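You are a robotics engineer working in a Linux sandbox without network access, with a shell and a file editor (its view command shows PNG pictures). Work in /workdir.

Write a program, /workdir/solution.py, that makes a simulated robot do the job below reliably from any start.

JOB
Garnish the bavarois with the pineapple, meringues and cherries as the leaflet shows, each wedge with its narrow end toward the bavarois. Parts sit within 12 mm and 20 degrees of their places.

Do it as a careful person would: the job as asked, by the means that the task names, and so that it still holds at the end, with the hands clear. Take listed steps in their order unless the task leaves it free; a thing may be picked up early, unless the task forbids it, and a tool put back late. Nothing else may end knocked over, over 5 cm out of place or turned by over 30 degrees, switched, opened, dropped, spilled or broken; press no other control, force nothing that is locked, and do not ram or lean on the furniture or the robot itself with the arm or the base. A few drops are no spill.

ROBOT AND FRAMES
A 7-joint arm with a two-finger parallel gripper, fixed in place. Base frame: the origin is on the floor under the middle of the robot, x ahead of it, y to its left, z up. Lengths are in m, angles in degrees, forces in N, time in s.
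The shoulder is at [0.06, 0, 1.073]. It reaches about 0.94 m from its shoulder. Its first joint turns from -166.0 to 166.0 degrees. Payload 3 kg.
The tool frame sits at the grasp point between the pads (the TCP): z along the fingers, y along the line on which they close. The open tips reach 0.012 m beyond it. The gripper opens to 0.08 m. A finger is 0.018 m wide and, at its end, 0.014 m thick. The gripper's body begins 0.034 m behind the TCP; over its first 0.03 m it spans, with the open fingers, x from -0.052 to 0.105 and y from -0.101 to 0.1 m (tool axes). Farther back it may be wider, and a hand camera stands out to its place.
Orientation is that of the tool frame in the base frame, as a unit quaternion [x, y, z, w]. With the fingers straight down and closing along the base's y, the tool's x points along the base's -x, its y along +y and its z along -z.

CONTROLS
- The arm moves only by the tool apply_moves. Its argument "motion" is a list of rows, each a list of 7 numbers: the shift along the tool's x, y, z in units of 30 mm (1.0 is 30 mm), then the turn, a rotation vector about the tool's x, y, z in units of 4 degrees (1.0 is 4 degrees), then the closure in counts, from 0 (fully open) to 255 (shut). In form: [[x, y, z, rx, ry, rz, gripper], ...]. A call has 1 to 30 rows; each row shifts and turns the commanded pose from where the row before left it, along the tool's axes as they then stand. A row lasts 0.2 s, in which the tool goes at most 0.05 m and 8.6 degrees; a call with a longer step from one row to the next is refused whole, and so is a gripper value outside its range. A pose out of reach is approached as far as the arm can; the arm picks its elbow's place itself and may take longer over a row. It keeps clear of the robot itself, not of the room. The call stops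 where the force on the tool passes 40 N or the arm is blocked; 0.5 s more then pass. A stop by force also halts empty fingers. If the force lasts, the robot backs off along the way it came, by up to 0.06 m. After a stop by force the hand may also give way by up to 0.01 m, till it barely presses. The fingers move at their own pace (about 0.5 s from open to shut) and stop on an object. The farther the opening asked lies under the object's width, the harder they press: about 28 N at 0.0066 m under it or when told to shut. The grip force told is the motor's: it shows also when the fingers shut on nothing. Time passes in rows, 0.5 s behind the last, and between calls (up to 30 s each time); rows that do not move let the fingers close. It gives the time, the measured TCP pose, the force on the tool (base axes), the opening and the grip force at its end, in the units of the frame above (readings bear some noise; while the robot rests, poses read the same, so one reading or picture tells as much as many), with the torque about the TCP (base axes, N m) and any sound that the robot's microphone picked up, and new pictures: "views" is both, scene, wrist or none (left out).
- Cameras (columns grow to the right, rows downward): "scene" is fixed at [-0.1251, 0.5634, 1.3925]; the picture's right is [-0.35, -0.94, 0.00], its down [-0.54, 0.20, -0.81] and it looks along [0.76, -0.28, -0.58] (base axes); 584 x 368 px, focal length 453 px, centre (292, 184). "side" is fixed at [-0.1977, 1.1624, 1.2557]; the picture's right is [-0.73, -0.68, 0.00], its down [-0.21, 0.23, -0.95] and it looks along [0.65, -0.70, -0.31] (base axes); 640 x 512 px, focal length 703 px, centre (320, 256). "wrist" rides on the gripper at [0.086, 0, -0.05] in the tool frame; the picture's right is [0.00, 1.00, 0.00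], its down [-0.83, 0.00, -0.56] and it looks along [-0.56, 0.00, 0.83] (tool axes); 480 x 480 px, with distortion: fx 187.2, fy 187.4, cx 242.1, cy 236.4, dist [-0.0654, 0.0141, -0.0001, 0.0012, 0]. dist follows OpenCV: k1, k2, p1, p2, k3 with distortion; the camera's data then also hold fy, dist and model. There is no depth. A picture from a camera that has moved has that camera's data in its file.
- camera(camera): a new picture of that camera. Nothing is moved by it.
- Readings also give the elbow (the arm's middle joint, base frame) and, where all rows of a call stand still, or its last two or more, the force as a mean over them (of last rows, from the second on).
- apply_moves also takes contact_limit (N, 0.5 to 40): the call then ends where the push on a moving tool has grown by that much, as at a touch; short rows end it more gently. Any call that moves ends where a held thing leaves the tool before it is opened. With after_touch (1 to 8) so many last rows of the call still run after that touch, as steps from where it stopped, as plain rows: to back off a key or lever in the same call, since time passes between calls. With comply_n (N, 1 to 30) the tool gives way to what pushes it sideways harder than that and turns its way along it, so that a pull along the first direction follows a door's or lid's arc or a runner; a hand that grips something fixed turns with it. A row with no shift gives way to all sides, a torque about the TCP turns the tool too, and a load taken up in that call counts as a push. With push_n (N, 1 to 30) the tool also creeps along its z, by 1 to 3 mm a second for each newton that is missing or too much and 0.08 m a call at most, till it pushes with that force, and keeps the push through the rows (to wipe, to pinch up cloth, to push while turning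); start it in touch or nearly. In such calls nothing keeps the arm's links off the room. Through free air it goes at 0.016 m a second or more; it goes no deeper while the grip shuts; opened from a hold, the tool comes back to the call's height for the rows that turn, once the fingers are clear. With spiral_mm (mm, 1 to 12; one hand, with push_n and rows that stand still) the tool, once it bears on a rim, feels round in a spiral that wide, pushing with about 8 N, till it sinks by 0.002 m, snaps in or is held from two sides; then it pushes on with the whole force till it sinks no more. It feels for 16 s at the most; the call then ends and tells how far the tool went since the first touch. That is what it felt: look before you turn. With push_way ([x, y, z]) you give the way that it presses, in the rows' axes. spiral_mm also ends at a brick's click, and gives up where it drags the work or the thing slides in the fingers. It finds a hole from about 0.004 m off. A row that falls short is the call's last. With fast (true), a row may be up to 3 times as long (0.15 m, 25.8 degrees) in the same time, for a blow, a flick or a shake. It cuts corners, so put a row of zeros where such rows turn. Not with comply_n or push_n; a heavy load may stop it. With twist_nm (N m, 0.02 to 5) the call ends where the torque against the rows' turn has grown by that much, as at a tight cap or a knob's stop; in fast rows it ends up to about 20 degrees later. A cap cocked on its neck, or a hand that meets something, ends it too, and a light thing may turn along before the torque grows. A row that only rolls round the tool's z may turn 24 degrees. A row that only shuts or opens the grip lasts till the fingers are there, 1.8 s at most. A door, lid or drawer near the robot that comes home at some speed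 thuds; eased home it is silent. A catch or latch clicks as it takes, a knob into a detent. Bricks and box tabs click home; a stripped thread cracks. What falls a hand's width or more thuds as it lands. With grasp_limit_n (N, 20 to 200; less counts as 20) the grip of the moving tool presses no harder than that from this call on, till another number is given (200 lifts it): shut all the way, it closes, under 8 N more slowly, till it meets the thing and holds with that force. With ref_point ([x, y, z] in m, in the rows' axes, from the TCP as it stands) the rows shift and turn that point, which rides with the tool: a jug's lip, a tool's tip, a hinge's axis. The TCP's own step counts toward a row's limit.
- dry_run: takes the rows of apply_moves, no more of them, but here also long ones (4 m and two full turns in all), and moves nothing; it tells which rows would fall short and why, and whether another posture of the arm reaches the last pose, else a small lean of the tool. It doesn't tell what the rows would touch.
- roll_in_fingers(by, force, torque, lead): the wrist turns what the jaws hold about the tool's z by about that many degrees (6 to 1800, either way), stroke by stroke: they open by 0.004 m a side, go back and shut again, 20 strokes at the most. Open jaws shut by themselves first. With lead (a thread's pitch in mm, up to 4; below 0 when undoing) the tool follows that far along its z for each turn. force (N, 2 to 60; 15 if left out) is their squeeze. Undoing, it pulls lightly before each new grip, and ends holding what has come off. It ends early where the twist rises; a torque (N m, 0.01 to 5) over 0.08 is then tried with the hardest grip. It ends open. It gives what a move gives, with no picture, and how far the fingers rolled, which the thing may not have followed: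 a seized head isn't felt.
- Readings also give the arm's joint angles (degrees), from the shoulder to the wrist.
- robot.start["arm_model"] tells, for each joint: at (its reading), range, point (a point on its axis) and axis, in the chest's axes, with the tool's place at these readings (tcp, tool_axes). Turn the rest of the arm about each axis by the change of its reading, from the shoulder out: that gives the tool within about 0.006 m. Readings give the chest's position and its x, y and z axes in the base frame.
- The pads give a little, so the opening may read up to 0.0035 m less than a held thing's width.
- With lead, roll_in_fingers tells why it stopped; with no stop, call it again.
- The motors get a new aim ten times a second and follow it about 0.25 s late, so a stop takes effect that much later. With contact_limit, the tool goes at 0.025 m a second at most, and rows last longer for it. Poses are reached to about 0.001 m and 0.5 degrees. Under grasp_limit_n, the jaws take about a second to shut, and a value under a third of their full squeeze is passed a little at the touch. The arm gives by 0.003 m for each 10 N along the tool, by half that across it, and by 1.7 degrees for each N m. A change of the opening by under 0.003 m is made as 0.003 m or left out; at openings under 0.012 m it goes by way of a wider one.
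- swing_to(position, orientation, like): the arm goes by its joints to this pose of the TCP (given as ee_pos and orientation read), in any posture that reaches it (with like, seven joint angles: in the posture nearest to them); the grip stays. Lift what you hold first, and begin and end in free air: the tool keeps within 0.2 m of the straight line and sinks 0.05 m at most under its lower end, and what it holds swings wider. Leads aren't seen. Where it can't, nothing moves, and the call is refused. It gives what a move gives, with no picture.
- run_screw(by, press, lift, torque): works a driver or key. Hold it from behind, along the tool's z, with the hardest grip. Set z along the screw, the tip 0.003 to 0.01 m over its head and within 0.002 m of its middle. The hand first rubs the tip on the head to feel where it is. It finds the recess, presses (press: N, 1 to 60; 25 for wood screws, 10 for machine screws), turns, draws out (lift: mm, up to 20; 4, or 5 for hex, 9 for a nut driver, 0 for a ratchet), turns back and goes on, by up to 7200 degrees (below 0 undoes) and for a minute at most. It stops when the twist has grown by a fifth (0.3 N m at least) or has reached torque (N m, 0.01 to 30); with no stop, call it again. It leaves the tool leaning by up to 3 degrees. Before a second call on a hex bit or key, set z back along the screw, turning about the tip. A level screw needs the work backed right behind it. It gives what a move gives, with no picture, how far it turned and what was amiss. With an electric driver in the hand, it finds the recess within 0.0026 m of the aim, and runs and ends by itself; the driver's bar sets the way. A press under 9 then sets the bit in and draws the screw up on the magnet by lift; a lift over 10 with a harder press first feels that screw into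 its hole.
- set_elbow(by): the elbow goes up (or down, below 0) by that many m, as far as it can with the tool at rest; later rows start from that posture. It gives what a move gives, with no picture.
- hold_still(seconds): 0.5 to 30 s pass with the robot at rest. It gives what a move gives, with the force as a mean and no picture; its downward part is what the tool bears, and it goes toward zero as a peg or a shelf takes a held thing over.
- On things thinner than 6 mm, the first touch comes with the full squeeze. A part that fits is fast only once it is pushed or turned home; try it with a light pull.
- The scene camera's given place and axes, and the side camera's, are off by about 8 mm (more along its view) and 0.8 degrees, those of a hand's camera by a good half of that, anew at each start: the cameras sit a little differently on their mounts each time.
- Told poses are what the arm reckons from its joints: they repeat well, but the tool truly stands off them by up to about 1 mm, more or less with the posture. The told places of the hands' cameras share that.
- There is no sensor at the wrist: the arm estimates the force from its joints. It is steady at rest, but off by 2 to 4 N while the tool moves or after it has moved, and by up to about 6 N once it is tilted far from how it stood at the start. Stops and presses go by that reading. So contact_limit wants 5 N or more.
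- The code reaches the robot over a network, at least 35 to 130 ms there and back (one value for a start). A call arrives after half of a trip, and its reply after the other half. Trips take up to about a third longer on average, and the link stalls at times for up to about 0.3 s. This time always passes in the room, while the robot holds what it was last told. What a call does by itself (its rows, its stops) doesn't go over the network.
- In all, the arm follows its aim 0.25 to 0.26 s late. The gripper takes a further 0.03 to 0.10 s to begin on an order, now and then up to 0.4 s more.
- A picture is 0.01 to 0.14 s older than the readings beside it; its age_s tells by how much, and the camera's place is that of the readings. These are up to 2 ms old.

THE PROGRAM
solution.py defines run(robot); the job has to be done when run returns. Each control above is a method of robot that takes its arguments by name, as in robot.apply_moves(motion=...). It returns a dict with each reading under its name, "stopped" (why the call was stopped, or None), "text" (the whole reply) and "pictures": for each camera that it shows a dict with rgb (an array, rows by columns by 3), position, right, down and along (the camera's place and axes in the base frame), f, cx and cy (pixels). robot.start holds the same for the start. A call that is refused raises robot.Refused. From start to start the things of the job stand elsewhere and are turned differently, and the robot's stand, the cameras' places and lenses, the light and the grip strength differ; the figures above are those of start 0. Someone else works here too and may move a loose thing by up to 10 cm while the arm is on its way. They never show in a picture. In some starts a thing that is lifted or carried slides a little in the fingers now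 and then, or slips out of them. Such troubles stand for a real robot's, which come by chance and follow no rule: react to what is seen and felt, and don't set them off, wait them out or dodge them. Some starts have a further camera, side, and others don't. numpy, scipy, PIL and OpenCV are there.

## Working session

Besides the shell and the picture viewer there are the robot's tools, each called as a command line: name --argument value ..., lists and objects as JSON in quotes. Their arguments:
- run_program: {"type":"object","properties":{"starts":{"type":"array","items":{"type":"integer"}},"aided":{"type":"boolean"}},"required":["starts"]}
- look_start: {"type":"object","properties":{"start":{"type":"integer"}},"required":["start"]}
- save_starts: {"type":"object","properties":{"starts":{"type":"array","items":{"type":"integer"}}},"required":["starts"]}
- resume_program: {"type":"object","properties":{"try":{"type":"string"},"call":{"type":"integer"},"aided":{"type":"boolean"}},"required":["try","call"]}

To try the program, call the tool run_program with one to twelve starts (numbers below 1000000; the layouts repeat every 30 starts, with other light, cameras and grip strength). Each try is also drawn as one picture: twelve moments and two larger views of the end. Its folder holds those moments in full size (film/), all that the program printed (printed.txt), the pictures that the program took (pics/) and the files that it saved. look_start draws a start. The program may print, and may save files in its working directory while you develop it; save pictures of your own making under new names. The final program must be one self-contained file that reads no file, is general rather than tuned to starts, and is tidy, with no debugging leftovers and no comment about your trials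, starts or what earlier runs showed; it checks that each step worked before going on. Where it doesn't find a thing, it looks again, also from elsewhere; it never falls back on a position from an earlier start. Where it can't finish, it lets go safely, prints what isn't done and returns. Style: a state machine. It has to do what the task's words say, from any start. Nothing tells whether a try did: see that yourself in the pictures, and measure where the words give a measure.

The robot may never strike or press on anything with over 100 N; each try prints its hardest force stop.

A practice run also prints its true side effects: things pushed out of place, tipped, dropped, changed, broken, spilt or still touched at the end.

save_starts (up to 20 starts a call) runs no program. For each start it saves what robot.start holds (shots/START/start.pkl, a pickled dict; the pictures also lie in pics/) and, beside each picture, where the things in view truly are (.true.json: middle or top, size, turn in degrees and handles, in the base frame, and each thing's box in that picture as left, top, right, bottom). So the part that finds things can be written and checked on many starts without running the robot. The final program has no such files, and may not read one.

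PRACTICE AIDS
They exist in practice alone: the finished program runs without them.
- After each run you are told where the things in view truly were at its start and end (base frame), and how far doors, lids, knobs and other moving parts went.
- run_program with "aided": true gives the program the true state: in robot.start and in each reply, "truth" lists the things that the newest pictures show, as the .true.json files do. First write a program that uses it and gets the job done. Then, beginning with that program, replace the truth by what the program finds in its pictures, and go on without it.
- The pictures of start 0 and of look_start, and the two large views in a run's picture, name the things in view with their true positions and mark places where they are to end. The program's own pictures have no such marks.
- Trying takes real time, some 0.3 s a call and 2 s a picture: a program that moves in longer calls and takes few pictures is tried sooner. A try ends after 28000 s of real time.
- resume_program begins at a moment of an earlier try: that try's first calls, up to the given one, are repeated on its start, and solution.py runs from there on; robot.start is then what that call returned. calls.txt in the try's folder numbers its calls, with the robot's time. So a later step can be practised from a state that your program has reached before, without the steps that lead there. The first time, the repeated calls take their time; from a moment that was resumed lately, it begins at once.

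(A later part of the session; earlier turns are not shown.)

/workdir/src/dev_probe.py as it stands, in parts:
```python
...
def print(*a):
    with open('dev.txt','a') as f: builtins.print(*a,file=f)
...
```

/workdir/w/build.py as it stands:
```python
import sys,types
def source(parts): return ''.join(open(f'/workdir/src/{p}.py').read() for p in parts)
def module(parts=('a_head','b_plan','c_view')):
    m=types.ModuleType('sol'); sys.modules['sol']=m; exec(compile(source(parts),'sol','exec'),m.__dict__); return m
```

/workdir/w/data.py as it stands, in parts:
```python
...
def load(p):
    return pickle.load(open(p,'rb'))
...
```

```bash
cd /workdir && cat src/b_plan.py src/dev_wrap.py w/sum.py w/show.py; ls runs | tail -30
```

```text
# --------------------------------------------------------------------------
# The arm and the hand: reach and clearance
# --------------------------------------------------------------------------

SHOULDER = np.array([0.06, 0.0, 1.073])
UPPER_ARM, FOREARM, FOREARM_SKEW = 0.3266, 0.3928, 12.1
WRIST_OFFSET, HAND_LENGTH = 0.088, 0.207
MAX_OPENING = 0.08
TIP_LENGTH, TIP_HALF_WIDTH = 0.012, 0.009
JAW_PLAY = 0.007        # between each open pad and the part
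HOVER = 0.055           # height of the look over a grasp
CAMERA = np.array([0.086, 0.0, -0.05])


@dataclass(frozen=True, eq=False)
class Pose:
    """A tool pose whose fingers close along a level line.

    heading: where the camera's side of the hand faces.
    lean: how far the fingers point toward that side, which lifts the camera.
    """
    pos: np.ndarray
    heading: float
    lean: float = 0.0

    @property
    def axes(self):
        ahead, lean = unit(self.heading), np.radians(self.lean)
        x = np.cos(lean) * ahead + np.sin(lean) * UP
        z = np.sin(lean) * ahead - np.cos(lean) * UP
        return np.column_stack([x, unit(self.heading - 90.0), z])

    @property
    def turn(self):
        """The heading counted from the way back to the shoulder, as the last joint winds."""
        return wrap(self.heading - bearing(SHOULDER - self.pos), -135.0)

    def raised(self, by):
        return replace(self, pos=self.pos + by * UP)

    def at(self, z):
        return replace(self, pos=at_height(self.pos, z))


def facing_back(pos, turn=0.0, lean=0.0):
    return Pose(pos, bearing(SHOULDER - pos) + turn, lean)


def interpolate(a, b, step, turn_step):
    """Poses from a (left out) to b, on an arc round the shoulder."""
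    def polar(pose):
        offset = pose.pos - SHOULDER
        return np.array([np.hypot(*offset[:2]), bearing(offset), pose.pos[2], pose.turn, pose.lean])

    start, change = polar(a), polar(b) - polar(a)
    arc = np.radians(change[1]) * max(start[0], start[0] + change[0])
    length = np.linalg.norm([change[0], arc, change[2]])
    angle = np.hypot(change[1] + change[3], change[4])
    count = int(np.ceil(max(length / step, angle / turn_step, 1.0)))
    poses = []
    for share in np.arange(1, count + 1) / count:
        radius, azimuth, z, turn, lean = start + share * change
        poses.append(Pose(at_height(SHOULDER + radius * unit(azimuth), z), azimuth + 180.0 + turn, lean))
    return poses


def penalty(margin, scale):
    """A cost that fades as the margin grows and is infinite where there is none."""
    return np.exp(-margin / scale) if margin >= 0 else np.inf


def posture_cost(pose):
    """How near the pose comes to the arm's limits, with the elbow up."""
    x, y, z = pose.axes.T
    flange = pose.pos - HAND_LENGTH * z - SHOULDER
    back = (flange @ z) * z - flange
    back /= np.linalg.norm(back)
    wrist = flange + WRIST_OFFSET * back
    span = np.linalg.norm(wrist)
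    stretch = UPPER_ARM + FOREARM - 0.002 - span
    if stretch < 0 or span < 0.21:
        return np.inf
    at_wrist = np.arccos((FOREARM ** 2 + span ** 2 - UPPER_ARM ** 2) / (2 * FOREARM * span))
    bend = np.degrees(np.arctan2(-wrist @ back, wrist @ z) - at_wrist) - FOREARM_SKEW
    roll = wrap(np.degrees(np.arctan2(y @ back, x @ back)), -135.0)
    return (penalty(stretch, 0.008) + penalty(bend + 25.0, 8.0)
            + penalty(min(roll + 112.0, 204.0 - roll), 8.0))


def box_points(xs, ys, zs):
    return np.stack(np.meshgrid(xs, ys, zs), axis=-1).reshape(-1, 3)


def finger_points(opening):
    """Points on both fingers, in tool axes."""
    finger = np.vstack([
        box_points([-TIP_HALF_WIDTH, 0.0, TIP_HALF_WIDTH], opening / 2 + np.linspace(0, thick, 3), [z])
        for z, thick in ((TIP_LENGTH, 0.014), (0.003, 0.015), (-0.008, 0.019), (-0.02, 0.024), (-0.032, 0.027))])
    return np.vstack([finger, finger * [1, -1, 1]])


BODY_POINTS = np.vstack(       # the gripper's body, the block on its back, the camera and the wrist
    [box_points([-half, 0.0, half], np.linspace(-0.102, 0.102, 15), [z])
     for half, z in ((0.021, -0.034), (0.025, -0.05), (0.028, -0.07), (0.032, -0.1))]
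    + [box_points([-0.053, -0.038], np.linspace(-0.03, 0.03, 5), [-0.045, -0.065, -0.09])]
    + [box_points([x], [-0.015, 0.0, 0.015], [z])
       for x, z in ((0.075, -0.056), (0.096, -0.042), (0.111, -0.064), (0.05, -0.085))]
    + [revolved([(0.05, -0.11), (0.085, -0.14), (0.06, -0.2), (0.06, -0.27)])[::3]])


def cylinder_distance(points, middle, radius, top):
    out, above = level_distance(points, middle) - radius, points[:, 2] - top
    return np.hypot(np.maximum(out, 0), np.maximum(above, 0)) + np.minimum(np.maximum(out, above), 0)


def bavarois_distance(points, plate):
    share = np.clip((points[:, 2] - PLATE_Z) / (TOP_Z - PLATE_Z), 0.0, 1.0)
    return cylinder_distance(points, plate.pos, FOOT_RADIUS + share * (TOP_RADIUS - FOOT_RADIUS), TOP_Z)


def leaflet_distance(points, leaflet):
    along, behind = leaflet.local(points)
    height, lean = points[:, 2] - TABLE_Z, np.radians(LEAFLET_LEAN)
    gaps = np.stack([height * np.sin(lean) - behind * np.cos(lean),
                     np.abs(along) - LEAFLET_WIDTH / 2,
                     height - LEAFLET_LENGTH * np.cos(lean)])
    return np.linalg.norm(np.maximum(gaps, 0), axis=0) + np.minimum(gaps.max(axis=0), 0)


def rim_distance(points, tray):
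    x, y = tray.local(points)
    edge = np.maximum(np.abs(x) - TRAY_HALF[0], np.abs(y) - TRAY_HALF[1])
    return np.maximum(np.abs(edge + 0.003) - 0.004, points[:, 2] - TRAY_RIM_Z)


def plate_rim_distance(points, plate):
    radius = level_distance(points, plate.pos)
    surface = np.interp(radius, [PLATE_WELL_RADIUS - 0.01, PLATE_WELL_RADIUS, PLATE_RADIUS - 0.004],
                        [PLATE_Z - 0.005, PLATE_Z, PLATE_RIM_Z])
    return np.maximum(points[:, 2] - surface, radius - PLATE_RADIUS)


def clearance_cost(world, pose, opening, handled=None):
    """How near the hand comes to anything but the part that it handles."""
    fingers = pose.pos + finger_points(opening) @ pose.axes.T
    body = pose.pos + BODY_POINTS @ pose.axes.T
    hand = np.vstack([fingers, body])
    cost = penalty(bavarois_distance(body, world.plate).min() - 0.004, 0.004)
    cost += penalty(body[:, 2].min() - TRAY_Z - 0.006, 0.005)
    cost += penalty(plate_rim_distance(body, world.plate).min() - 0.004, 0.004)
    cost += 0.3 * penalty(plate_rim_distance(fingers, world.plate).min(), 0.002)
    if fingers[:, 2].min() < TOP_Z:
        cost += penalty(bavarois_distance(fingers, world.plate).min() - 0.002, 0.003)
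    if world.leaflet:
        cost += penalty(leaflet_distance(hand, world.leaflet).min() - 0.004, 0.01)
    for tray in world.trays:
        cost += penalty(rim_distance(hand, tray).min() - 0.001, 0.002)
    for part in world.parts:
        if part is not handled and level_distance(part.pos, pose.pos) < 0.16:
            top = part.pos[2] + part.kind.height
            cost += penalty(cylinder_distance(hand, part.pos, part.kind.radius, top).min() - 0.001, 0.003)
    return cost


# --------------------------------------------------------------------------
# Choosing grasps and routes
# --------------------------------------------------------------------------

LEANS = (-25.0, -20.0, -15.0, 0.0, 7.0, 12.0, 15.0, 20.0, 25.0, 30.0, 35.0, 40.0, 45.0, 50.0)


def open_width(kind):
    return min(kind.width + 2 * JAW_PLAY, MAX_OPENING)


def grasp_pose(part, heading, lean, tip_gap):
    """The pose with the pads on the part's middle and the tips just off its support."""
    a = np.radians(lean)
    height = TIP_LENGTH * np.cos(a) + TIP_HALF_WIDTH * abs(np.sin(a)) + tip_gap
    return Pose(part.pos + height * UP - 0.004 * np.sin(a) * unit(heading), heading, lean)


def grasp_cost(world, pose, kind, handled):
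    cost = posture_cost(pose)
    if np.isfinite(cost):
        cost += clearance_cost(world, pose, open_width(kind), handled)
        cost += 0.004 * abs(pose.lean) + 0.0003 * abs(pose.turn - 20.0)
        cost += sum(0.5 for balk in world.balks
                    if level_distance(balk.pos, pose.pos) < 0.012 and abs(wrap(balk.heading - pose.heading)) < 40.0)
    return cost


def grasp_options(world, site, handled):
    """The best pose at a part or a place, as (cost, pose), for each way to hold the part.

    A way to hold is the lean, the height of the tips and, for a wedge, the side that the camera faces.
    """
    options = {}
    if site.kind is WEDGE:
        headings = {end: [site.yaw + end] for end in (0.0, 90.0, 180.0, 270.0)}
    else:
        headings = {0.0: bearing(site.pos - SHOULDER) + np.arange(0.0, 360.0, 7.5)}
    for lean, tip_gap, end in product(LEANS, site.kind.tip_gaps, headings):
        poses = [grasp_pose(site, heading, lean, tip_gap) for heading in headings[end]]
        cost, pose = min(((grasp_cost(world, p, site.kind, handled), p) for p in poses), key=lambda o: o[0])
        if np.isfinite(cost):
            options[lean, tip_gap, end] = cost + 6000.0 * tip_gap ** 2, pose
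    return options


@dataclass(eq=False)
class Transfer:
    part: Part
    place: Part
    pick: Pose
    put: Pose
    cost: float


def best_transfer(part, place, picks, puts):
    transfers = [Transfer(part, place, picks[way][1], puts[way][1], picks[way][0] + puts[way][0])
                 for way in picks if way in puts]
    return min(transfers, key=lambda t: t.cost, default=None)


def relay_transfer(world, part, place, picks, puts):
    """A move to a free spot on a tray, from which the part can be taken the way its place needs."""
    spots = [tray.pos + x * unit(tray.yaw) + y * unit(tray.yaw + 90.0) for tray in world.trays
             for x, y in product(np.linspace(-0.045, 0.045, 3), np.linspace(-0.07, 0.07, 5))]
    spots = [spot for spot in spots if all(other is part or level_distance(other.pos, spot) > other.kind.radius + 0.025
                                           for other in world.parts)]
    relays = []
    for spot in sorted(spots, key=lambda spot: level_distance(spot, part.pos))[:8]:
        for turn in (0.0, 90.0, 180.0, 270.0) if part.kind is WEDGE else (0.0,):
            stop = Part(part.kind, spot, part.yaw + turn)
            options = grasp_options(world, stop, part)
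            there, onward = best_transfer(part, stop, picks, options), best_transfer(stop, place, options, puts)
            if there and onward:
                relays.append(replace(there, cost=there.cost + onward.cost))
    return min(relays, key=lambda t: t.cost, default=None)


def plan_transfer(world, kind):
    """The next move of a loose part of this kind toward an open place, or None."""
    parts, places = world.loose_parts(kind), world.open_places(kind)
    astray = next(((part, place) for part, place in product(parts, places)
                   if np.linalg.norm(part.pos - place.pos) < 0.045), None)
    if astray:
        parts, places = [astray[0]], [astray[1]]
    if not parts:
        return None
    picks = [grasp_options(world, part, part) for part in parts]
    puts = [grasp_options(world, place, astray and astray[0]) for place in places]
    transfers = [[best_transfer(part, place, pick, put) for place, put in zip(places, puts)]
                 for part, pick in zip(parts, picks)]
    costs = np.array([[t.cost if t else 50.0 if pick else 100.0 for t in row] for row, pick in zip(transfers, picks)])
    i, j = min(zip(*linear_sum_assignment(costs)), key=lambda pair: costs[pair])
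    if costs[i, j] > 2.0:
        relay = relay_transfer(world, parts[i], places[j], picks[i], puts[j])
        if relay and relay.cost + 0.3 < costs[i, j]:
            return relay
    return transfers[i][j]


def vantage(world, current, target, height):
    """A pose with the camera so high over the target, or as near to that as the arm gets."""
    outward = unit(bearing(target - SHOULDER))
    options = []
    for turn, lean, short in product(np.arange(-60.0, 181.0, 30.0), (5.0, 15.0, 25.0), (0.0, 0.04, 0.1, 0.2, 0.35)):
        pose = facing_back(target - short * outward + height * UP, turn, lean)
        pose = replace(pose, pos=pose.pos - pose.axes @ CAMERA)
        cost = posture_cost(pose) + clearance_cost(world, pose, MAX_OPENING)
        options.append((cost + 15.0 * short + 0.02 * abs(lean - 15.0) + 0.001 * abs(pose.turn - current.turn), pose))
    cost, pose = min(options, key=lambda option: option[0])
    return pose if np.isfinite(cost) else None


def route(world, start, goal, opening):
    """Up, across and down: the cheapest such way from start to goal, drawn in where it would be out of reach."""
    lowest = max(start.pos[2], goal.pos[2])
    best, best_cost = None, np.inf
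    for rise, inward in sorted(product(np.arange(0.0, 0.25, 0.02), (0.0, 0.06, 0.14)), key=sum):
        detour = 2.0 * (rise + inward)
        if detour > best_cost:
            break
        way = [start.at(lowest + rise), goal.at(lowest + rise)]
        if inward:
            across = interpolate(*way, 0.01, 2.0)
            way[1:1] = [replace(pose, pos=pose.pos - inward * unit(bearing(pose.pos - SHOULDER)))
                        for pose in (across[len(across) // 4], across[3 * len(across) // 4])]
        cost = detour + max(min(clearance_cost(world, pose.raised(-0.008), opening), 1000.0)
                            + 0.1 * min(posture_cost(pose), 100.0)
                            for a, b in zip(way, way[1:]) for pose in interpolate(a, b, 0.015, 6.0))
        if cost < best_cost:
            best, best_cost = way + [goal], cost
    return best


import pickle, builtins, traceback
_NAMES={'pineapple wedge':WEDGE,'meringue':MERINGUE,'pineapple ring':RING,'cocktail cherry':CHERRY}
_TAG={'find_plate':'overview','measure_plate':'calib','find_trays':'tray','approach':'hover','align':'near','inspect':'check','place':'carry'}
def _p(*a):
    with open('dev.txt','a') as f: builtins.print(*a,file=f)
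class _Proxy:
    def __init__(s,robot): s._r=robot; s.start=robot.start; s.Refused=robot.Refused; s.log=[('start',robot.start)]; s.tag=''; s.truth=robot.start.get('truth',[]); s.last=robot.start
    def __getattr__(s,name):
        def call(**kw):
            r=getattr(s._r,name)(**kw)
            if name=='camera': r={**{k:v for k,v in s.last.items()},**{k:v for k,v in r.items() if v is not None}}
            else: s.last=r
            s.truth=r.get('truth',s.truth); s.log.append((s.tag,r))
            odd=[l for l in r['text'].split('\n') if l.split(':')[0] not in s.start and not l.startswith(('joints allow','mean force','stops so far'))]
            if name=='swing_to': _p('   ! swing',s.tag,r['joint angles'])
            if name not in('camera','set_elbow') and (r.get('stopped') or odd): _p('   !',s.tag,r.get('clock'),r.get('ee_pos'),r.get('ft_force'),r.get('opening'),r.get('grasp_force'),odd)
            return r
        return call
def run(robot):
    px=_Proxy(robot); job=Job(px)
    def near(kind,pos):
        c=[t for t in px.truth if _NAMES.get(t['name']) is kind]
        return min(c,key=lambda t:np.linalg.norm(np.array(t['centre'])-pos),default=None)
    def err(part):
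        t=near(part.kind,part.pos)
        if t is None: return '-'
        return '%s%s%s'%((1000*(t['centre']-part.pos)[:2]).round(1),' y%.0f'%wrap(t['yaw']-part.yaw) if part.kind is WEDGE else '',' tilt%d'%t['tilt'] if t['tilt']>4 else '')
    def wrapf(name,f):
        def g():
            px.tag=_TAG.get(name,name); n0=len(px.log); nxt=f(); t=job.transfer; x=''; h=job.hand
            if name=='choose' and nxt is State.APPROACH: x='%s %s -> %s cost %.2f lean %d h %.1f turn %d %d'%(t.part.kind.name,t.part.pos.round(3),t.place.pos.round(3),t.cost,t.pick.lean,1000*(t.pick.pos[2]-t.part.pos[2]),t.pick.turn,t.put.turn)
            if name in('approach','align'): x='err '+err(t.part)
            if name in('grasp','carry'):
                th=near(job.kind,h.measured()[0])
                x='open %.1f/%.1f'%(1000*h.opening,h.reading['grasp_force'])+(' rel %s tilt %d'%((h.measured()[1].T@(th['centre']-h.measured()[0])*1000).round(1),th['tilt']) if th else '')
            if name=='inspect': x='placed '+err(t.place)
            if name=='measure_plate': x='mount %s %s'%((1000*h.mount[:3]).round(1),h.mount[3:].round(2))
            if name in('find_trays','search','inspect','recover','approach','align'): x+=' n '+''.join(str(k.count-job.world.missing(k)) for k in STEPS)
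            _p('%5.0f %4d %-8s> %-8s %s'%(h.reading['clock'],n0,name[:8],nxt.name[:8].lower(),x)); return nxt
        return g
    for st in State:
        if hasattr(job,st.name.lower()): setattr(job,st.name.lower(),wrapf(st.name.lower(),getattr(job,st.name.lower())))
    try: job.run()
    finally: pickle.dump(px.log,open('log.pkl','wb'))
# sum.py RUNPREFIX : outcome of each run from the last truth, plus the odd lines of dev.txt
import sys,glob,pickle,re,numpy as np
for d in sorted(sum((glob.glob(f'/workdir/runs/{p}*') for p in sys.argv[1].split(',')),[])):
    try: T=open(d+'/dev.txt').read().split('\n')
    except Exception: print(d,'no dev.txt'); continue
    print('==',d.split('/')[-1],open(d+'/printed.txt').read().strip()[-200:],'| t',[l for l in T if l.strip()][-1].split()[0])
    n=0
    for i,l in enumerate(T):
        odd=('recover' in l or 'search' in l or re.search(r'(approach|align) *> choose',l) or ('!' in l and 'changed by as much' not in l) or re.search(r'tilt ?(\d\d+)',l) and 'inspect' in l and int(re.search(r'tilt ?(\d\d+)',l)[1])>20
             or re.search(r'find_pla> (?!measure)|measure_> (?!find_tra)|find_tra> (?!choose)|choose *> finish|inspect > inspect',l) and 0 or re.search(r'measure_> find_pla|find_tra> find_tra|inspect > inspect',l))
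        m=re.search(r'placed \[ *(\S+) +(\S+) *\]',l)
        if m and np.hypot(float(m[1]),float(m[2]))>4: odd=True
        if odd and (n:=n+1)<14: print("   ",l.strip()[:170])
# show.py run idx... : wrist pictures of a log (full or crop round x,y,z with -c)
import sys; sys.path.insert(0,'/workdir/w')
from data import *; from build import *; from calib import calib; from mont import mont
import cv2
a=sys.argv[1:]; c=None
if '-c' in a: i=a.index('-c'); c=np.array(eval(a[i+1])); del a[i:i+2]
L=load(glob.glob(f'/workdir/runs/{a[0]}*/log.pkl')[0]); S=module(); mount=calib(S,L)[0]; ims=[]
for i in map(int,a[1:]):
    while not L[i][1].get('pictures'): i+=1
    t,r=L[i]; v=S.wrist_view(r,mount); im=v.picture['rgb'].copy()
    if c is not None:
        m=v.project(c); h=0.04*187/np.linalg.norm(c-v.position)
        im=cv2.warpAffine(im,np.array([[h/120,0,m[0]-h],[0,h/120,m[1]-h]]),(240,240),flags=cv2.INTER_CUBIC|cv2.WARP_INVERSE_MAP)
    else: im=cv2.resize(im,(400,400),interpolation=cv2.INTER_AREA)
    cv2.putText(im,'%d %s'%(i,t),(2,12),0,0.45,(255,0,0)); ims.append(im)
cv2.imwrite('/tmp/m.png',mont(ims,min(len(ims),5 if c is not None else 3))[...,::-1])
025_start20
025_start29
025_start32
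025_start33
026_start20
026_start22
026_start29
026_start32
026_start33
026_start4
026_start62
026_start89
027_start10
027_start11
027_start12
027_start5
027_start6
027_start7
027_start8
027_start9
028_start7
029_start7
030_start13
030_start14
030_start16
030_start17
030_start18
030_start19
030_start21
030_start7
```

```bash
cd /workdir && sed -n 1,200p runs/030_start18/dev.txt | awk '$1>=130 && $1<=260 || $1=="!"' | cut -c1-200 | head -50; echo; awk '$1>=235 && $1<=300' runs/030_start7/dev.txt | cut -c1-200; cat w/data.py; ls runs/030_start18
```

```text
  131   70 carry   > place    open 23.8/11.7 rel [ 2.7 -0.1 11.8] tilt 1
  135   72 place   > inspect  
  138   76 inspect > choose   placed [1.2 0.2] y0 n 4414
  138   78 choose  > approach meringue [0.808 0.071 0.744] -> [0.687 0.213 0.748] cost 0.56 lean 20 h 17.4 turn 89 -14
  145   78 approach> align    err [ 0.6 -0.8] n 4414
  147   80 align   > grasp    err [ 0.6 -0.4] n 4414
  172   82 grasp   > carry    open 27.4/0.2 rel [0.1 0.2 4.3] tilt 0
  176   96 carry   > place    open 27.4/0.1 rel [-165.7 -144.9  -21.5] tilt 119
  180   97 place   > inspect  
  182  101 inspect > choose   placed [ 172.6 -133.5] tilt119 n 4414
  182  103 choose  > approach meringue [0.787 0.012 0.744] -> [0.491 0.214 0.748] cost 0.63 lean 15 h 16.9 turn 67 149
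  189  103 approach> align    err [ 0.6 -0.4] n 4414
  191  105 align   > grasp    err [ 0.6 -0.2] n 4414
  206  107 grasp   > carry    open 27.4/1.8 rel [1.6 0.2 4.1] tilt 0
  210  115 carry   > place    open 27.4/1.5 rel [ 1.2 -0.1  4.8] tilt 0
  215  116 place   > inspect  
  217  120 inspect > choose   placed [ 1.6 -0.2] n 4314
  217  122 choose  > search   
  243  122 search  > choose    n 4414
  243  137 choose  > approach meringue [0.39  0.105 0.74 ] -> [0.59  0.312 0.748] cost 0.51 lean 20 h 17.4 turn 14 59
  251  137 approach> choose   err [103.5 108.7] n 4314
  251  139 choose  > search   

  236  130 approach> align    err [-0.3 -0.2] n 4414
  238  132 align   > grasp    err [-0.4 -0.3] n 4414
  256  134 grasp   > carry    open 27.6/0.1 rel [-7.6  3.7 28.5] tilt 0
  260  146 carry   > place    open 27.6/0.0 rel [ 89.8 -96.6  54.6] tilt 0
  264  147 place   > inspect  
  266  151 inspect > choose   placed [  2.4 139. ] n 4414
  266  153 choose  > approach meringue [0.587 0.655 0.744] -> [0.333 0.499 0.748] cost 0.77 lean 35 h 18.0 turn 172 -104
  272  153 approach> align    err [-0.3 -0.8] n 4414
  273  155 align   > grasp    err [-0.3 -0.8] n 4414
  284  157 grasp   > carry    open 27.0/0.9 rel [-1.9  0.5  5. ] tilt 0
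  295  167 carry   > place    open 27.0/1.5 rel [-2.6  0.2  5. ] tilt 0
  299  169 place   > inspect  
import pickle,glob,numpy as np
def load(p):
    return pickle.load(open(p,'rb'))
def logs(pattern='/workdir/runs/00[68]_*/log.pkl'):
    for p in sorted(glob.glob(pattern)): yield p.split('/')[-2],load(p)
calls.txt
dev.txt
film
film.png
log.pkl
pics
printed.txt
solution.py
```

```bash
cd /workdir && cat > /tmp/l.py <<'E'
import sys; sys.path.insert(0,'/workdir/w')
from data import *
for run,a,b in (('030_start18',80,98),('030_start7',132,148),('030_start18',105,117),('030_start7',155,170)):
    L=load(f'runs/{run}/log.pkl'); print(run)
    for i in range(a,b):
        t,r=L[i]; print(i,t,r['clock'],r['ee_pos'],r['opening'],r['grasp_force'],r['ft_force'],r.get('stopped'),r.get('sound'))
print(L[150][1]['text'])
E
python3 /tmp/l.py; grep -h "grasp   > " runs/030*/dev.txt runs/027*/dev.txt | awk '{split($7,a,"/"); if (a[1]>26 && a[1]<30) print $7,$9,$10,$11,$12,$13}' | tr '\n' ';'
```

```text
030_start18
80 near 147.2 [0.807, 0.0734, 0.7932] 0.0418 0.0 [1.7, -2.7, 2.4] None None
81 near 147.2 [0.807, 0.0734, 0.7932] 0.0418 0.0 [1.7, -2.7, 2.4] None None
82 grasp 150.3 [0.8067, 0.0724, 0.7615] 0.0418 0.0 [0.3, -1.6, 3.7] None None
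83 grasp 151.2 [0.8069, 0.0728, 0.7608] 0.0329 0.1 [-0.4, -2.2, 3.9] None None
84 grasp 152.0 [0.8068, 0.0728, 0.7612] 0.0278 0.0 [-0.7, -2.6, 3.4] None None
85 grasp 152.9 [0.8068, 0.0729, 0.7612] 0.0329 0.1 [-0.8, -2.5, 3.4] None None
86 grasp 153.7 [0.8068, 0.0729, 0.7612] 0.0278 0.0 [-0.8, -2.6, 3.3] None None
87 grasp 154.6 [0.8068, 0.0729, 0.7612] 0.0329 0.1 [-0.7, -2.6, 3.4] None None
88 grasp 155.6 [0.8068, 0.0729, 0.7612] 0.0278 0.0 [-0.8, -2.8, 3.4] None None
89 grasp 156.7 [0.8068, 0.0729, 0.7612] 0.0318 0.0 [-0.8, -2.5, 3.3] None None
90 grasp 157.7 [0.8068, 0.0729, 0.7612] 0.0271 0.7 [-0.7, -2.6, 3.3] None None
91 grasp 158.6 [0.8068, 0.0729, 0.7612] 0.0323 0.0 [-0.7, -2.7, 3.2] None None
92 grasp 164.2 [0.8068, 0.0729, 0.7612] 0.0273 0.5 [-0.9, -2.7, 3.3] None None
93 grasp 164.9 [0.8068, 0.0729, 0.7612] 0.0323 0.1 [-0.8, -2.7, 3.3] None None
94 grasp 170.5 [0.8068, 0.0729, 0.7612] 0.0274 0.6 [-0.8, -2.7, 3.3] None None
95 grasp 171.8 [0.807, 0.0726, 0.786] 0.0274 0.2 [-0.2, -3.8, 2.2] None None
96 carry 175.8 [0.6877, 0.2136, 0.7908] 0.0274 0.1 [-0.7, -0.9, 0.6] None None
97 carry 175.8 [0.6877, 0.2136, 0.7908] 0.0274 0.1 [-0.7, -0.9, 0.6] None None
030_start7
132 near 238.1 [0.4958, 0.6534, 0.793] 0.0418 0.1 [1.3, 1.5, -0.8] None None
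133 near 238.1 [0.4958, 0.6534, 0.793] 0.0418 0.1 [1.3, 1.5, -0.8] None None
134 grasp 241.1 [0.4959, 0.6537, 0.7621] 0.0418 0.1 [0.3, 1.0, -0.7] None None
135 grasp 242.0 [0.496, 0.6537, 0.7621] 0.0329 0.1 [0.4, 0.8, -1.0] None None
136 grasp 242.8 [0.4959, 0.6537, 0.7621] 0.0279 0.1 [0.3, 1.0, -0.9] None None
137 grasp 243.6 [0.4959, 0.6537, 0.7621] 0.0329 0.0 [0.5, 1.1, -0.9] None None
138 grasp 244.6 [0.496, 0.6537, 0.7621] 0.0279 0.1 [0.3, 0.8, -0.8] None None
139 grasp 245.4 [0.4959, 0.6537, 0.7621] 0.0319 0.1 [0.1, 0.9, -0.9] None None
140 grasp 246.2 [0.4959, 0.6537, 0.7621] 0.0273 0.9 [0.2, 1.0, -0.9] None None
141 grasp 247.2 [0.4959, 0.6537, 0.7621] 0.0322 0.0 [0.1, 0.9, -0.9] None None
142 grasp 252.7 [0.4959, 0.6537, 0.7621] 0.0276 0.5 [0.3, 1.0, -1.0] None None
143 grasp 253.7 [0.4959, 0.6537, 0.7621] 0.0325 0.0 [0.1, 1.2, -0.9] None None
144 grasp 254.5 [0.4959, 0.6537, 0.7621] 0.0276 0.6 [0.3, 1.0, -0.9] None None
145 grasp 255.9 [0.4956, 0.6537, 0.7865] 0.0276 0.1 [0.8, 0.6, -1.3] None None
146 carry 259.7 [0.1935, 0.5004, 0.7904] 0.0276 0.0 [0.9, 1.2, -1.4] None None
147 carry 259.7 [0.1935, 0.5004, 0.7904] 0.0276 0.0 [0.9, 1.2, -1.4] None None
030_start18
105 near 191.1 [0.7876, 0.0144, 0.7924] 0.0424 0.0 [0.6, -1.6, 2.2] None None
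106 near 191.1 [0.7876, 0.0144, 0.7924] 0.0424 0.0 [0.6, -1.6, 2.2] None None
107 grasp 194.1 [0.7881, 0.0144, 0.7618] 0.0424 0.0 [1.5, -2.2, 3.2] None None
108 grasp 195.1 [0.7881, 0.0144, 0.7617] 0.0325 0.0 [1.7, -2.2, 3.1] None None
109 grasp 196.0 [0.7881, 0.0144, 0.7617] 0.0278 0.4 [1.6, -2.2, 3.0] None None
110 grasp 197.0 [0.7881, 0.0144, 0.7617] 0.0327 0.1 [1.7, -2.2, 3.1] None None
111 grasp 202.5 [0.7881, 0.0144, 0.7617] 0.0279 0.3 [1.5, -2.2, 3.1] None None
112 grasp 203.3 [0.7881, 0.0144, 0.7617] 0.0319 0.0 [1.6, -2.3, 3.1] None None
113 grasp 204.2 [0.7881, 0.0144, 0.7617] 0.0274 1.9 [1.8, -2.2, 3.1] None None
114 grasp 205.6 [0.7871, 0.0144, 0.7855] 0.0274 1.8 [-0.5, -2.0, 1.8] None None
115 carry 210.4 [0.4896, 0.213, 0.7883] 0.0274 1.5 [0.5, -2.3, 0.1] None None
116 carry 210.4 [0.4896, 0.213, 0.7883] 0.0274 1.5 [0.5, -2.3, 0.1] None None
030_start7
155 near 273.4 [0.5847, 0.6544, 0.7939] 0.0425 0.1 [-0.9, 1.3, -1.7] None None
156 near 273.4 [0.5847, 0.6544, 0.7939] 0.0425 0.1 [-0.9, 1.3, -1.7] None None
157 grasp 276.1 [0.5852, 0.6552, 0.7628] 0.0425 0.0 [-1.7, -1.2, -2.0] None None
158 grasp 277.1 [0.5852, 0.6551, 0.7628] 0.0325 0.1 [-1.6, -1.0, -2.0] None None
159 grasp 278.1 [0.5852, 0.6552, 0.7628] 0.0276 0.1 [-1.6, -1.0, -1.9] None None
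160 grasp 279.0 [0.5852, 0.6552, 0.7628] 0.0325 0.1 [-1.6, -0.9, -1.9] None None
161 grasp 279.8 [0.5852, 0.6552, 0.7628] 0.0276 0.1 [-1.6, -1.0, -2.0] None None
162 grasp 280.6 [0.5852, 0.6551, 0.7628] 0.0325 0.1 [-1.5, -1.0, -1.8] None None
163 grasp 281.4 [0.5852, 0.6551, 0.7628] 0.0276 0.1 [-1.6, -1.0, -2.1] None None
164 grasp 282.3 [0.5852, 0.6551, 0.7628] 0.0325 0.1 [-1.6, -1.2, -1.9] None None
165 grasp 283.1 [0.5852, 0.6551, 0.7628] 0.027 1.3 [-1.7, -1.1, -1.8] None None
166 grasp 284.5 [0.5847, 0.6554, 0.7882] 0.027 0.9 [0.2, 2.0, -1.3] None None
167 carry 291.3 [0.3705, 0.5001, 0.8316] 0.027 1.0 [0.8, -0.5, 0.3] None None
168 carry 294.9 [0.3354, 0.4974, 0.7916] 0.027 1.5 [1.6, 1.6, 0.8] None None
169 carry 294.9 [0.3354, 0.4974, 0.7916] 0.027 1.5 [1.6, 1.6, 0.8] None None
clock: 264.1
ee_pos: [0.1942, 0.4999, 0.8076]
orientation: [0.917, 0.378, 0.121, -0.05]
ft_force: [0.0, -0.4, -1.8]
torque: [0.06, 0.1, 0.25]
opening: 0.0425
grasp_force: 0.0
joint angles: [76.0, 22.6, -4.7, 138.2, -40.4, 7.7, -113.4]
elbow: [0.1141, 0.1901, 1.3329]
joints allow a turn about the tool's z of: [260.0, -110.0]
chest position: [0.0001, 0.0, 1.0731]
chest axes: [[1.0, 0.0, 0.0], [0.0, 1.0, 0.0], [0.0, 0.0, 1.0]]
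26.7/2.6 [-0.1 -0. 3.9] tilt 0;27.4/2.2 [-1.4 -0.1 4.5] tilt 0;27.4/2.6 [-0. -0.2 4.1] tilt 0;26.7/0.7 [ 0.5 -0.8 4.8] tilt;26.7/1.3 [ 1.4 -0.7 4. ];27.3/1.6 [-0.4 -0.6 3. ] tilt;26.6/0.7 [-2.2 0.4 4.6] tilt 0;26.3/4.5 [ 0.2 -0.1 5.5] tilt;27.4/1.1 [0.2 0.4 4.4] tilt 0;26.9/2.3 [1.9 1.1 3.9] tilt 0;27.4/0.6 [-0.1 0.8 3.9] tilt 0;26.8/1.5 [-0.1 0.6 5.6] tilt 0;27.4/2.3 [ 0.8 -0.2 4. ];26.6/0.7 [1.5 1.7 4.9] tilt 0;26.2/1.2 [ 0.3 -0.9 5.3] tilt;26.2/6.7 [-0. 1.4 6.1] tilt 0;27.4/0.2 [0.1 0.2 4.3] tilt 0;27.4/1.8 [1.6 0.2 4.1] tilt 0;26.8/1.5 [0.3 0. 3.5] tilt 0;27.4/1.5 [-0.9 -0.1 5. ] tilt;27.6/0.9 [-0.3 -0.3 4.4] tilt 0;27.2/2.0 [ 1. -0.6 5.3] tilt;26.8/0.6 [ 0.1 -0.8 4.5] tilt;26.4/1.7 [ 3.6 -0.8 3.7] tilt;27.1/0.9 [ 0.2 -0.1 3.5] tilt;26.5/1.2 [1.5 0.2 4.3] tilt 0;26.9/1.3 [-1.3 1.3 3.3] tilt 0;27.3/1.8 [ 0.6 -0.6 6. ];27.6/1.4 [ 2. -0.1 3.8] tilt;27.0/1.1 [-0.2 0.1 5. ] tilt;27.6/0.1 [-7.6 3.7 28.5] tilt 0;27.0/0.9 [-1.9 0.5 5. ] tilt;27.0/4.9 [-1. 0.5 3.3] tilt 0;27.4/1.5 [ 1.1 -0. 4.3] tilt;26.4/2.5 [0.3 0.8 3.4] tilt 0;27.1/2.0 [-0.6 0.2 4.7] tilt 0;27.7/0.9 [-0.9 0.4 4.3] tilt 0;27.0/2.0 [ 1.1 -0.2 4.6] tilt;26.6/1.7 [0.8 0.7 3.8] tilt 0;26.2/2.0 [-0.3 -0.2 3.8] tilt 0;26.6/1.6 [3. 0.4 3.4] tilt 0;27.5/1.3 [ 1.3 -0.6 3.7] tilt;26.4/1.9 [-0.4 -0.3 3.7] tilt 0;26.3/2.0 [0.5 0.2 4.2] tilt 0;26.7/0.9 [-1.5 0.5 3.6] tilt 0;27.3/2.2 [-0.5 0.2 3.2] tilt 0;26.2/2.6 [-0.3 0.2 4.3] tilt 0;26.6/1.9 [2. 0.6 4.2] tilt 0;27.3/1.8 [0.7 0.2 3.9] tilt 0;26.2/2.0 [ 0.2 -0.3 3.2] tilt;27.6/1.4 [-0.7 -0.1 2.8] tilt 0;27.6/1.5 [-0.8 -0.7 3.1] tilt 0;26.5/1.7 [-0.8 -0. 3.7] tilt 0;27.5/1.4 [0.8 0.3 4.4] tilt 0;27.5/2.3 [-1.5 0.8 2.6] tilt 0;27.5/1.6 [-0.3 0.6 3.5] tilt 0;27.4/2.3 [-0.1 0.3 3.6] tilt 0;27.3/2.1 [-1.6 -0.9 3.5] tilt 0;26.2/2.2 [ 0.2 -0.8 3.7] tilt;27.7/0.5 [ 1. -1. 1.8]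 tilt;27.4/2.2 [-1.2 -1. 4.2] tilt 0;
```

```bash
cd /workdir && cat src/dev_probe5.py w/mkprobe5.py; ls runs | tr '\n' ' '; ls -t w | head -30; cat /tmp/plan.py; ls runs/026_start32; cut -c1-220 runs/026_start32/dev.txt | head -30
```

```text
import pickle
_N={'pineapple wedge':WEDGE,'meringue':MERINGUE,'pineapple ring':RING,'cocktail cherry':CHERRY}
def run(robot):
    T0=robot.start['truth']
    def miss(l): return sum(min(np.linalg.norm(np.array(t['centre'])-c) for n,c,y in l['things']) for t in T0 if t['name'] in _N)
    lay=min(LAYOUTS.values(),key=miss)
    h=Hand(robot); W=World(plate=Site(np.array([*lay['plate'],0.0]),lay['yaw']),leaflet=Site(np.array([*lay['leaf'][:2],TABLE_Z]),lay['leaf'][2]))
    W.parts=[Part(_N[n],at_height(c,TRAY_Z),y) for n,c,y in lay['things']]
    rng=np.random.default_rng()
    out=open('dev.txt','w'); h.grip_limit=200
    h.grip(0.0); full=h.reading['grasp_force']
    def truth(part,new=False):
        T=robot.camera(camera='wrist')['truth'] if new else h.reading['truth']
        c=[t for t in T if _N.get(t['name']) is part.kind]
        return min(c,key=lambda t:level_distance(np.array(t['centre']),part.pos))
    def cnt(o): return int(round(255*(1-o/80)))
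    def go(o,n=1):
        c0=h.reading['clock']; h.closure=cnt(o); h.send([h.still_row()]*n)
        return '%.1f:%.1f/%.1f%s%s'%(o,1000*h.opening,h.reading['grasp_force'],'S' if h.reading['stopped'] else '','L' if h.reading['clock']-c0>2.5 else '')
    print('full',full,file=out)
    for n,part in enumerate([p for k in KINDS for p in W.parts if p.kind is k]):
        K=part.kind; G=K.tip_gaps[0]; O=open_width(K)
        ok=False
        for _ in range(3):
            c,p=min(((grasp_cost(W,grasp_pose(part,hd,l,G),K,part),grasp_pose(part,hd,l,G)) for hd in np.arange(0,360,10.) for l in (15,25,35)),key=first)
            if not np.isfinite(c): break
            h.ask_opening(O); h.move(route(W,h.pose,p.raised(0.035),O)); robot.hold_still(seconds=1.5)
            t=truth(part,True); moved=level_distance(np.array(t['centre']),part.pos)>0.003
            part.pos,part.yaw=at_height(t['centre'],TRAY_Z),t['yaw']
            if not moved: ok=True; break
        if not ok: continue
        h.move([p],0.005)
        BODY(h,p,go,n,lambda:truth(part),out,K)
        h.grip(O); h.move([h.pose.raised(0.035)],0.02)
import sys,pickle; sys.path.insert(0,'/workdir/w')
from build import source
L=pickle.load(open('w/layouts.pkl','rb')); D={}
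for s,l in L.items():
    d=pickle.load(open(f'shots/{s}/start.pkl','rb'))
    D[tuple(d['ee_pos'])]=dict(plate=[float(x) for x in l['plate']],yaw=float(l['yaw']),leaf=[round(float(x),3) for x in l['leaf']],things=[(t['name'],t['centre'],t['yaw']) for t in l['things'] if t['name'] in('pineapple wedge','meringue','pineapple ring','cocktail cherry')])

open('solution.py','w').write(source(['a_head','b_plan','c_view','d_job','dev_probe5'])+'LAYOUTS='+repr(D)+'\n'+open(sys.argv[1]).read())
003_start25 004_start25 005_start25 006_start25 007_start25 008_start15 008_start20 008_start22 008_start4 009_start22 010_start22 011_start22 012_start15 012_start22 012_start4 013_start4 014_start15 014_start20 014_start4 015_start0 016_start0 017_start1 017_start2 017_start20 017_start24 017_start29 017_start3 018_start15 018_start2 018_start22 018_start29 018_start3 018_start4 019_start0 019_start119 019_start20 019_start22 019_start29 019_start31 019_start32 019_start33 019_start34 019_start4 019_start59 019_start89 020_start29 020_start32 020_start33 020_start4 020_start59 020_start89 021_start32 022_start32 022_start4 022_start89 023_start119 023_start122 023_start20 023_start29 023_start32 023_start34 023_start62 023_start64 023_start89 023_start92 024_start20 024_start29 024_start32 024_start4 024_start62 024_start89 025_start20 025_start29 025_start32 025_start33 026_start20 026_start22 026_start29 026_start32 026_start33 026_start4 026_start62 026_start89 027_start10 027_start11 027_start12 027_start5 027_start6 027_start7 027_start8 027_start9 028_start7 029_start7 030_start13 030_start14 030_start16 030_start17 030_start18 030_start19 030_start21 030_start7 sum.py
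t_like.py
ed.py
t_obs.py
mkprobe5.py
pin.py
mkprobe4.py
mkprobe3.py
mkprobe2.py
t_fp.py
t_wedge.py
show.py
t_shape.py
t_parts.py
t_cand.py
t_feat.py
t_unwrap.py
mk.py
mounts.pkl
t_ref.py
t_big.py
calib.py
t_calib.py
build.py
data.py
mkprobe.py
plantest.py
mkaided.py
a.png
shape.py
KINDS=(MERINGUE,CHERRY)
def BODY(h,p,go,n,truth,out,K):
    o=[]
    for rep in range(3):
        if K is MERINGUE:
            k=0
            for ask in np.arange(27.92,21.0,-0.3137):
                go(ask+5); s=go(ask); k+=1
                if h.reading['stopped'] or h.reading['grasp_force']>1.0: break
        else:
            go(30); s=go(15.7)
        z=truth()['centre'][2]; h.move([p.raised(0.03)],0.015); o.append(s+'^%.0f(%.1f)'%(1000*(truth()['centre'][2]-z),h.reading['grasp_force'])); h.move([p],0.01)
        go(1000*open_width(K))
    print(K.name[:3],n,' '.join(o),file=out,flush=True)
calls.txt
dev.txt
film
film.png
pics
printed.txt
solution.py
full 34.0
mer 0 27.3:27.6/2.1^31(1.6) 27.9:27.6/1.3^29(0.7) 27.3:27.4/2.0^30(2.6)
mer 1 27.0:27.4/2.7^31(1.7) 27.6:27.6/1.3^30(1.4) 27.3:27.4/2.0^29(2.3)
mer 2 26.7:26.9/1.7^31(2.1) 26.7:26.7/2.3^29(2.5) 27.0:26.9/1.4^31(1.5)
mer 3 26.4:26.7/2.1^30(1.7) 26.4:26.5/2.1^29(2.4) 27.0:26.9/1.9^30(1.2)
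che 4 15.7:17.0/9.0^30(9.0) 15.7:16.8/8.4^30(8.9) 15.7:16.8/9.2^30(9.4)
che 5 15.7:17.0/12.0^30(12.5) 15.7:16.8/12.3^30(12.0) 15.7:16.8/12.3^31(12.3)
che 6 15.7:16.8/9.2^30(9.5) 15.7:16.8/9.0^28(9.2) 15.7:16.8/9.8^30(9.5)
che 7 15.7:17.0/13.6^30(13.3) 15.7:17.3/12.7^30(12.8) 15.7:17.3/12.2^30(11.9)
```

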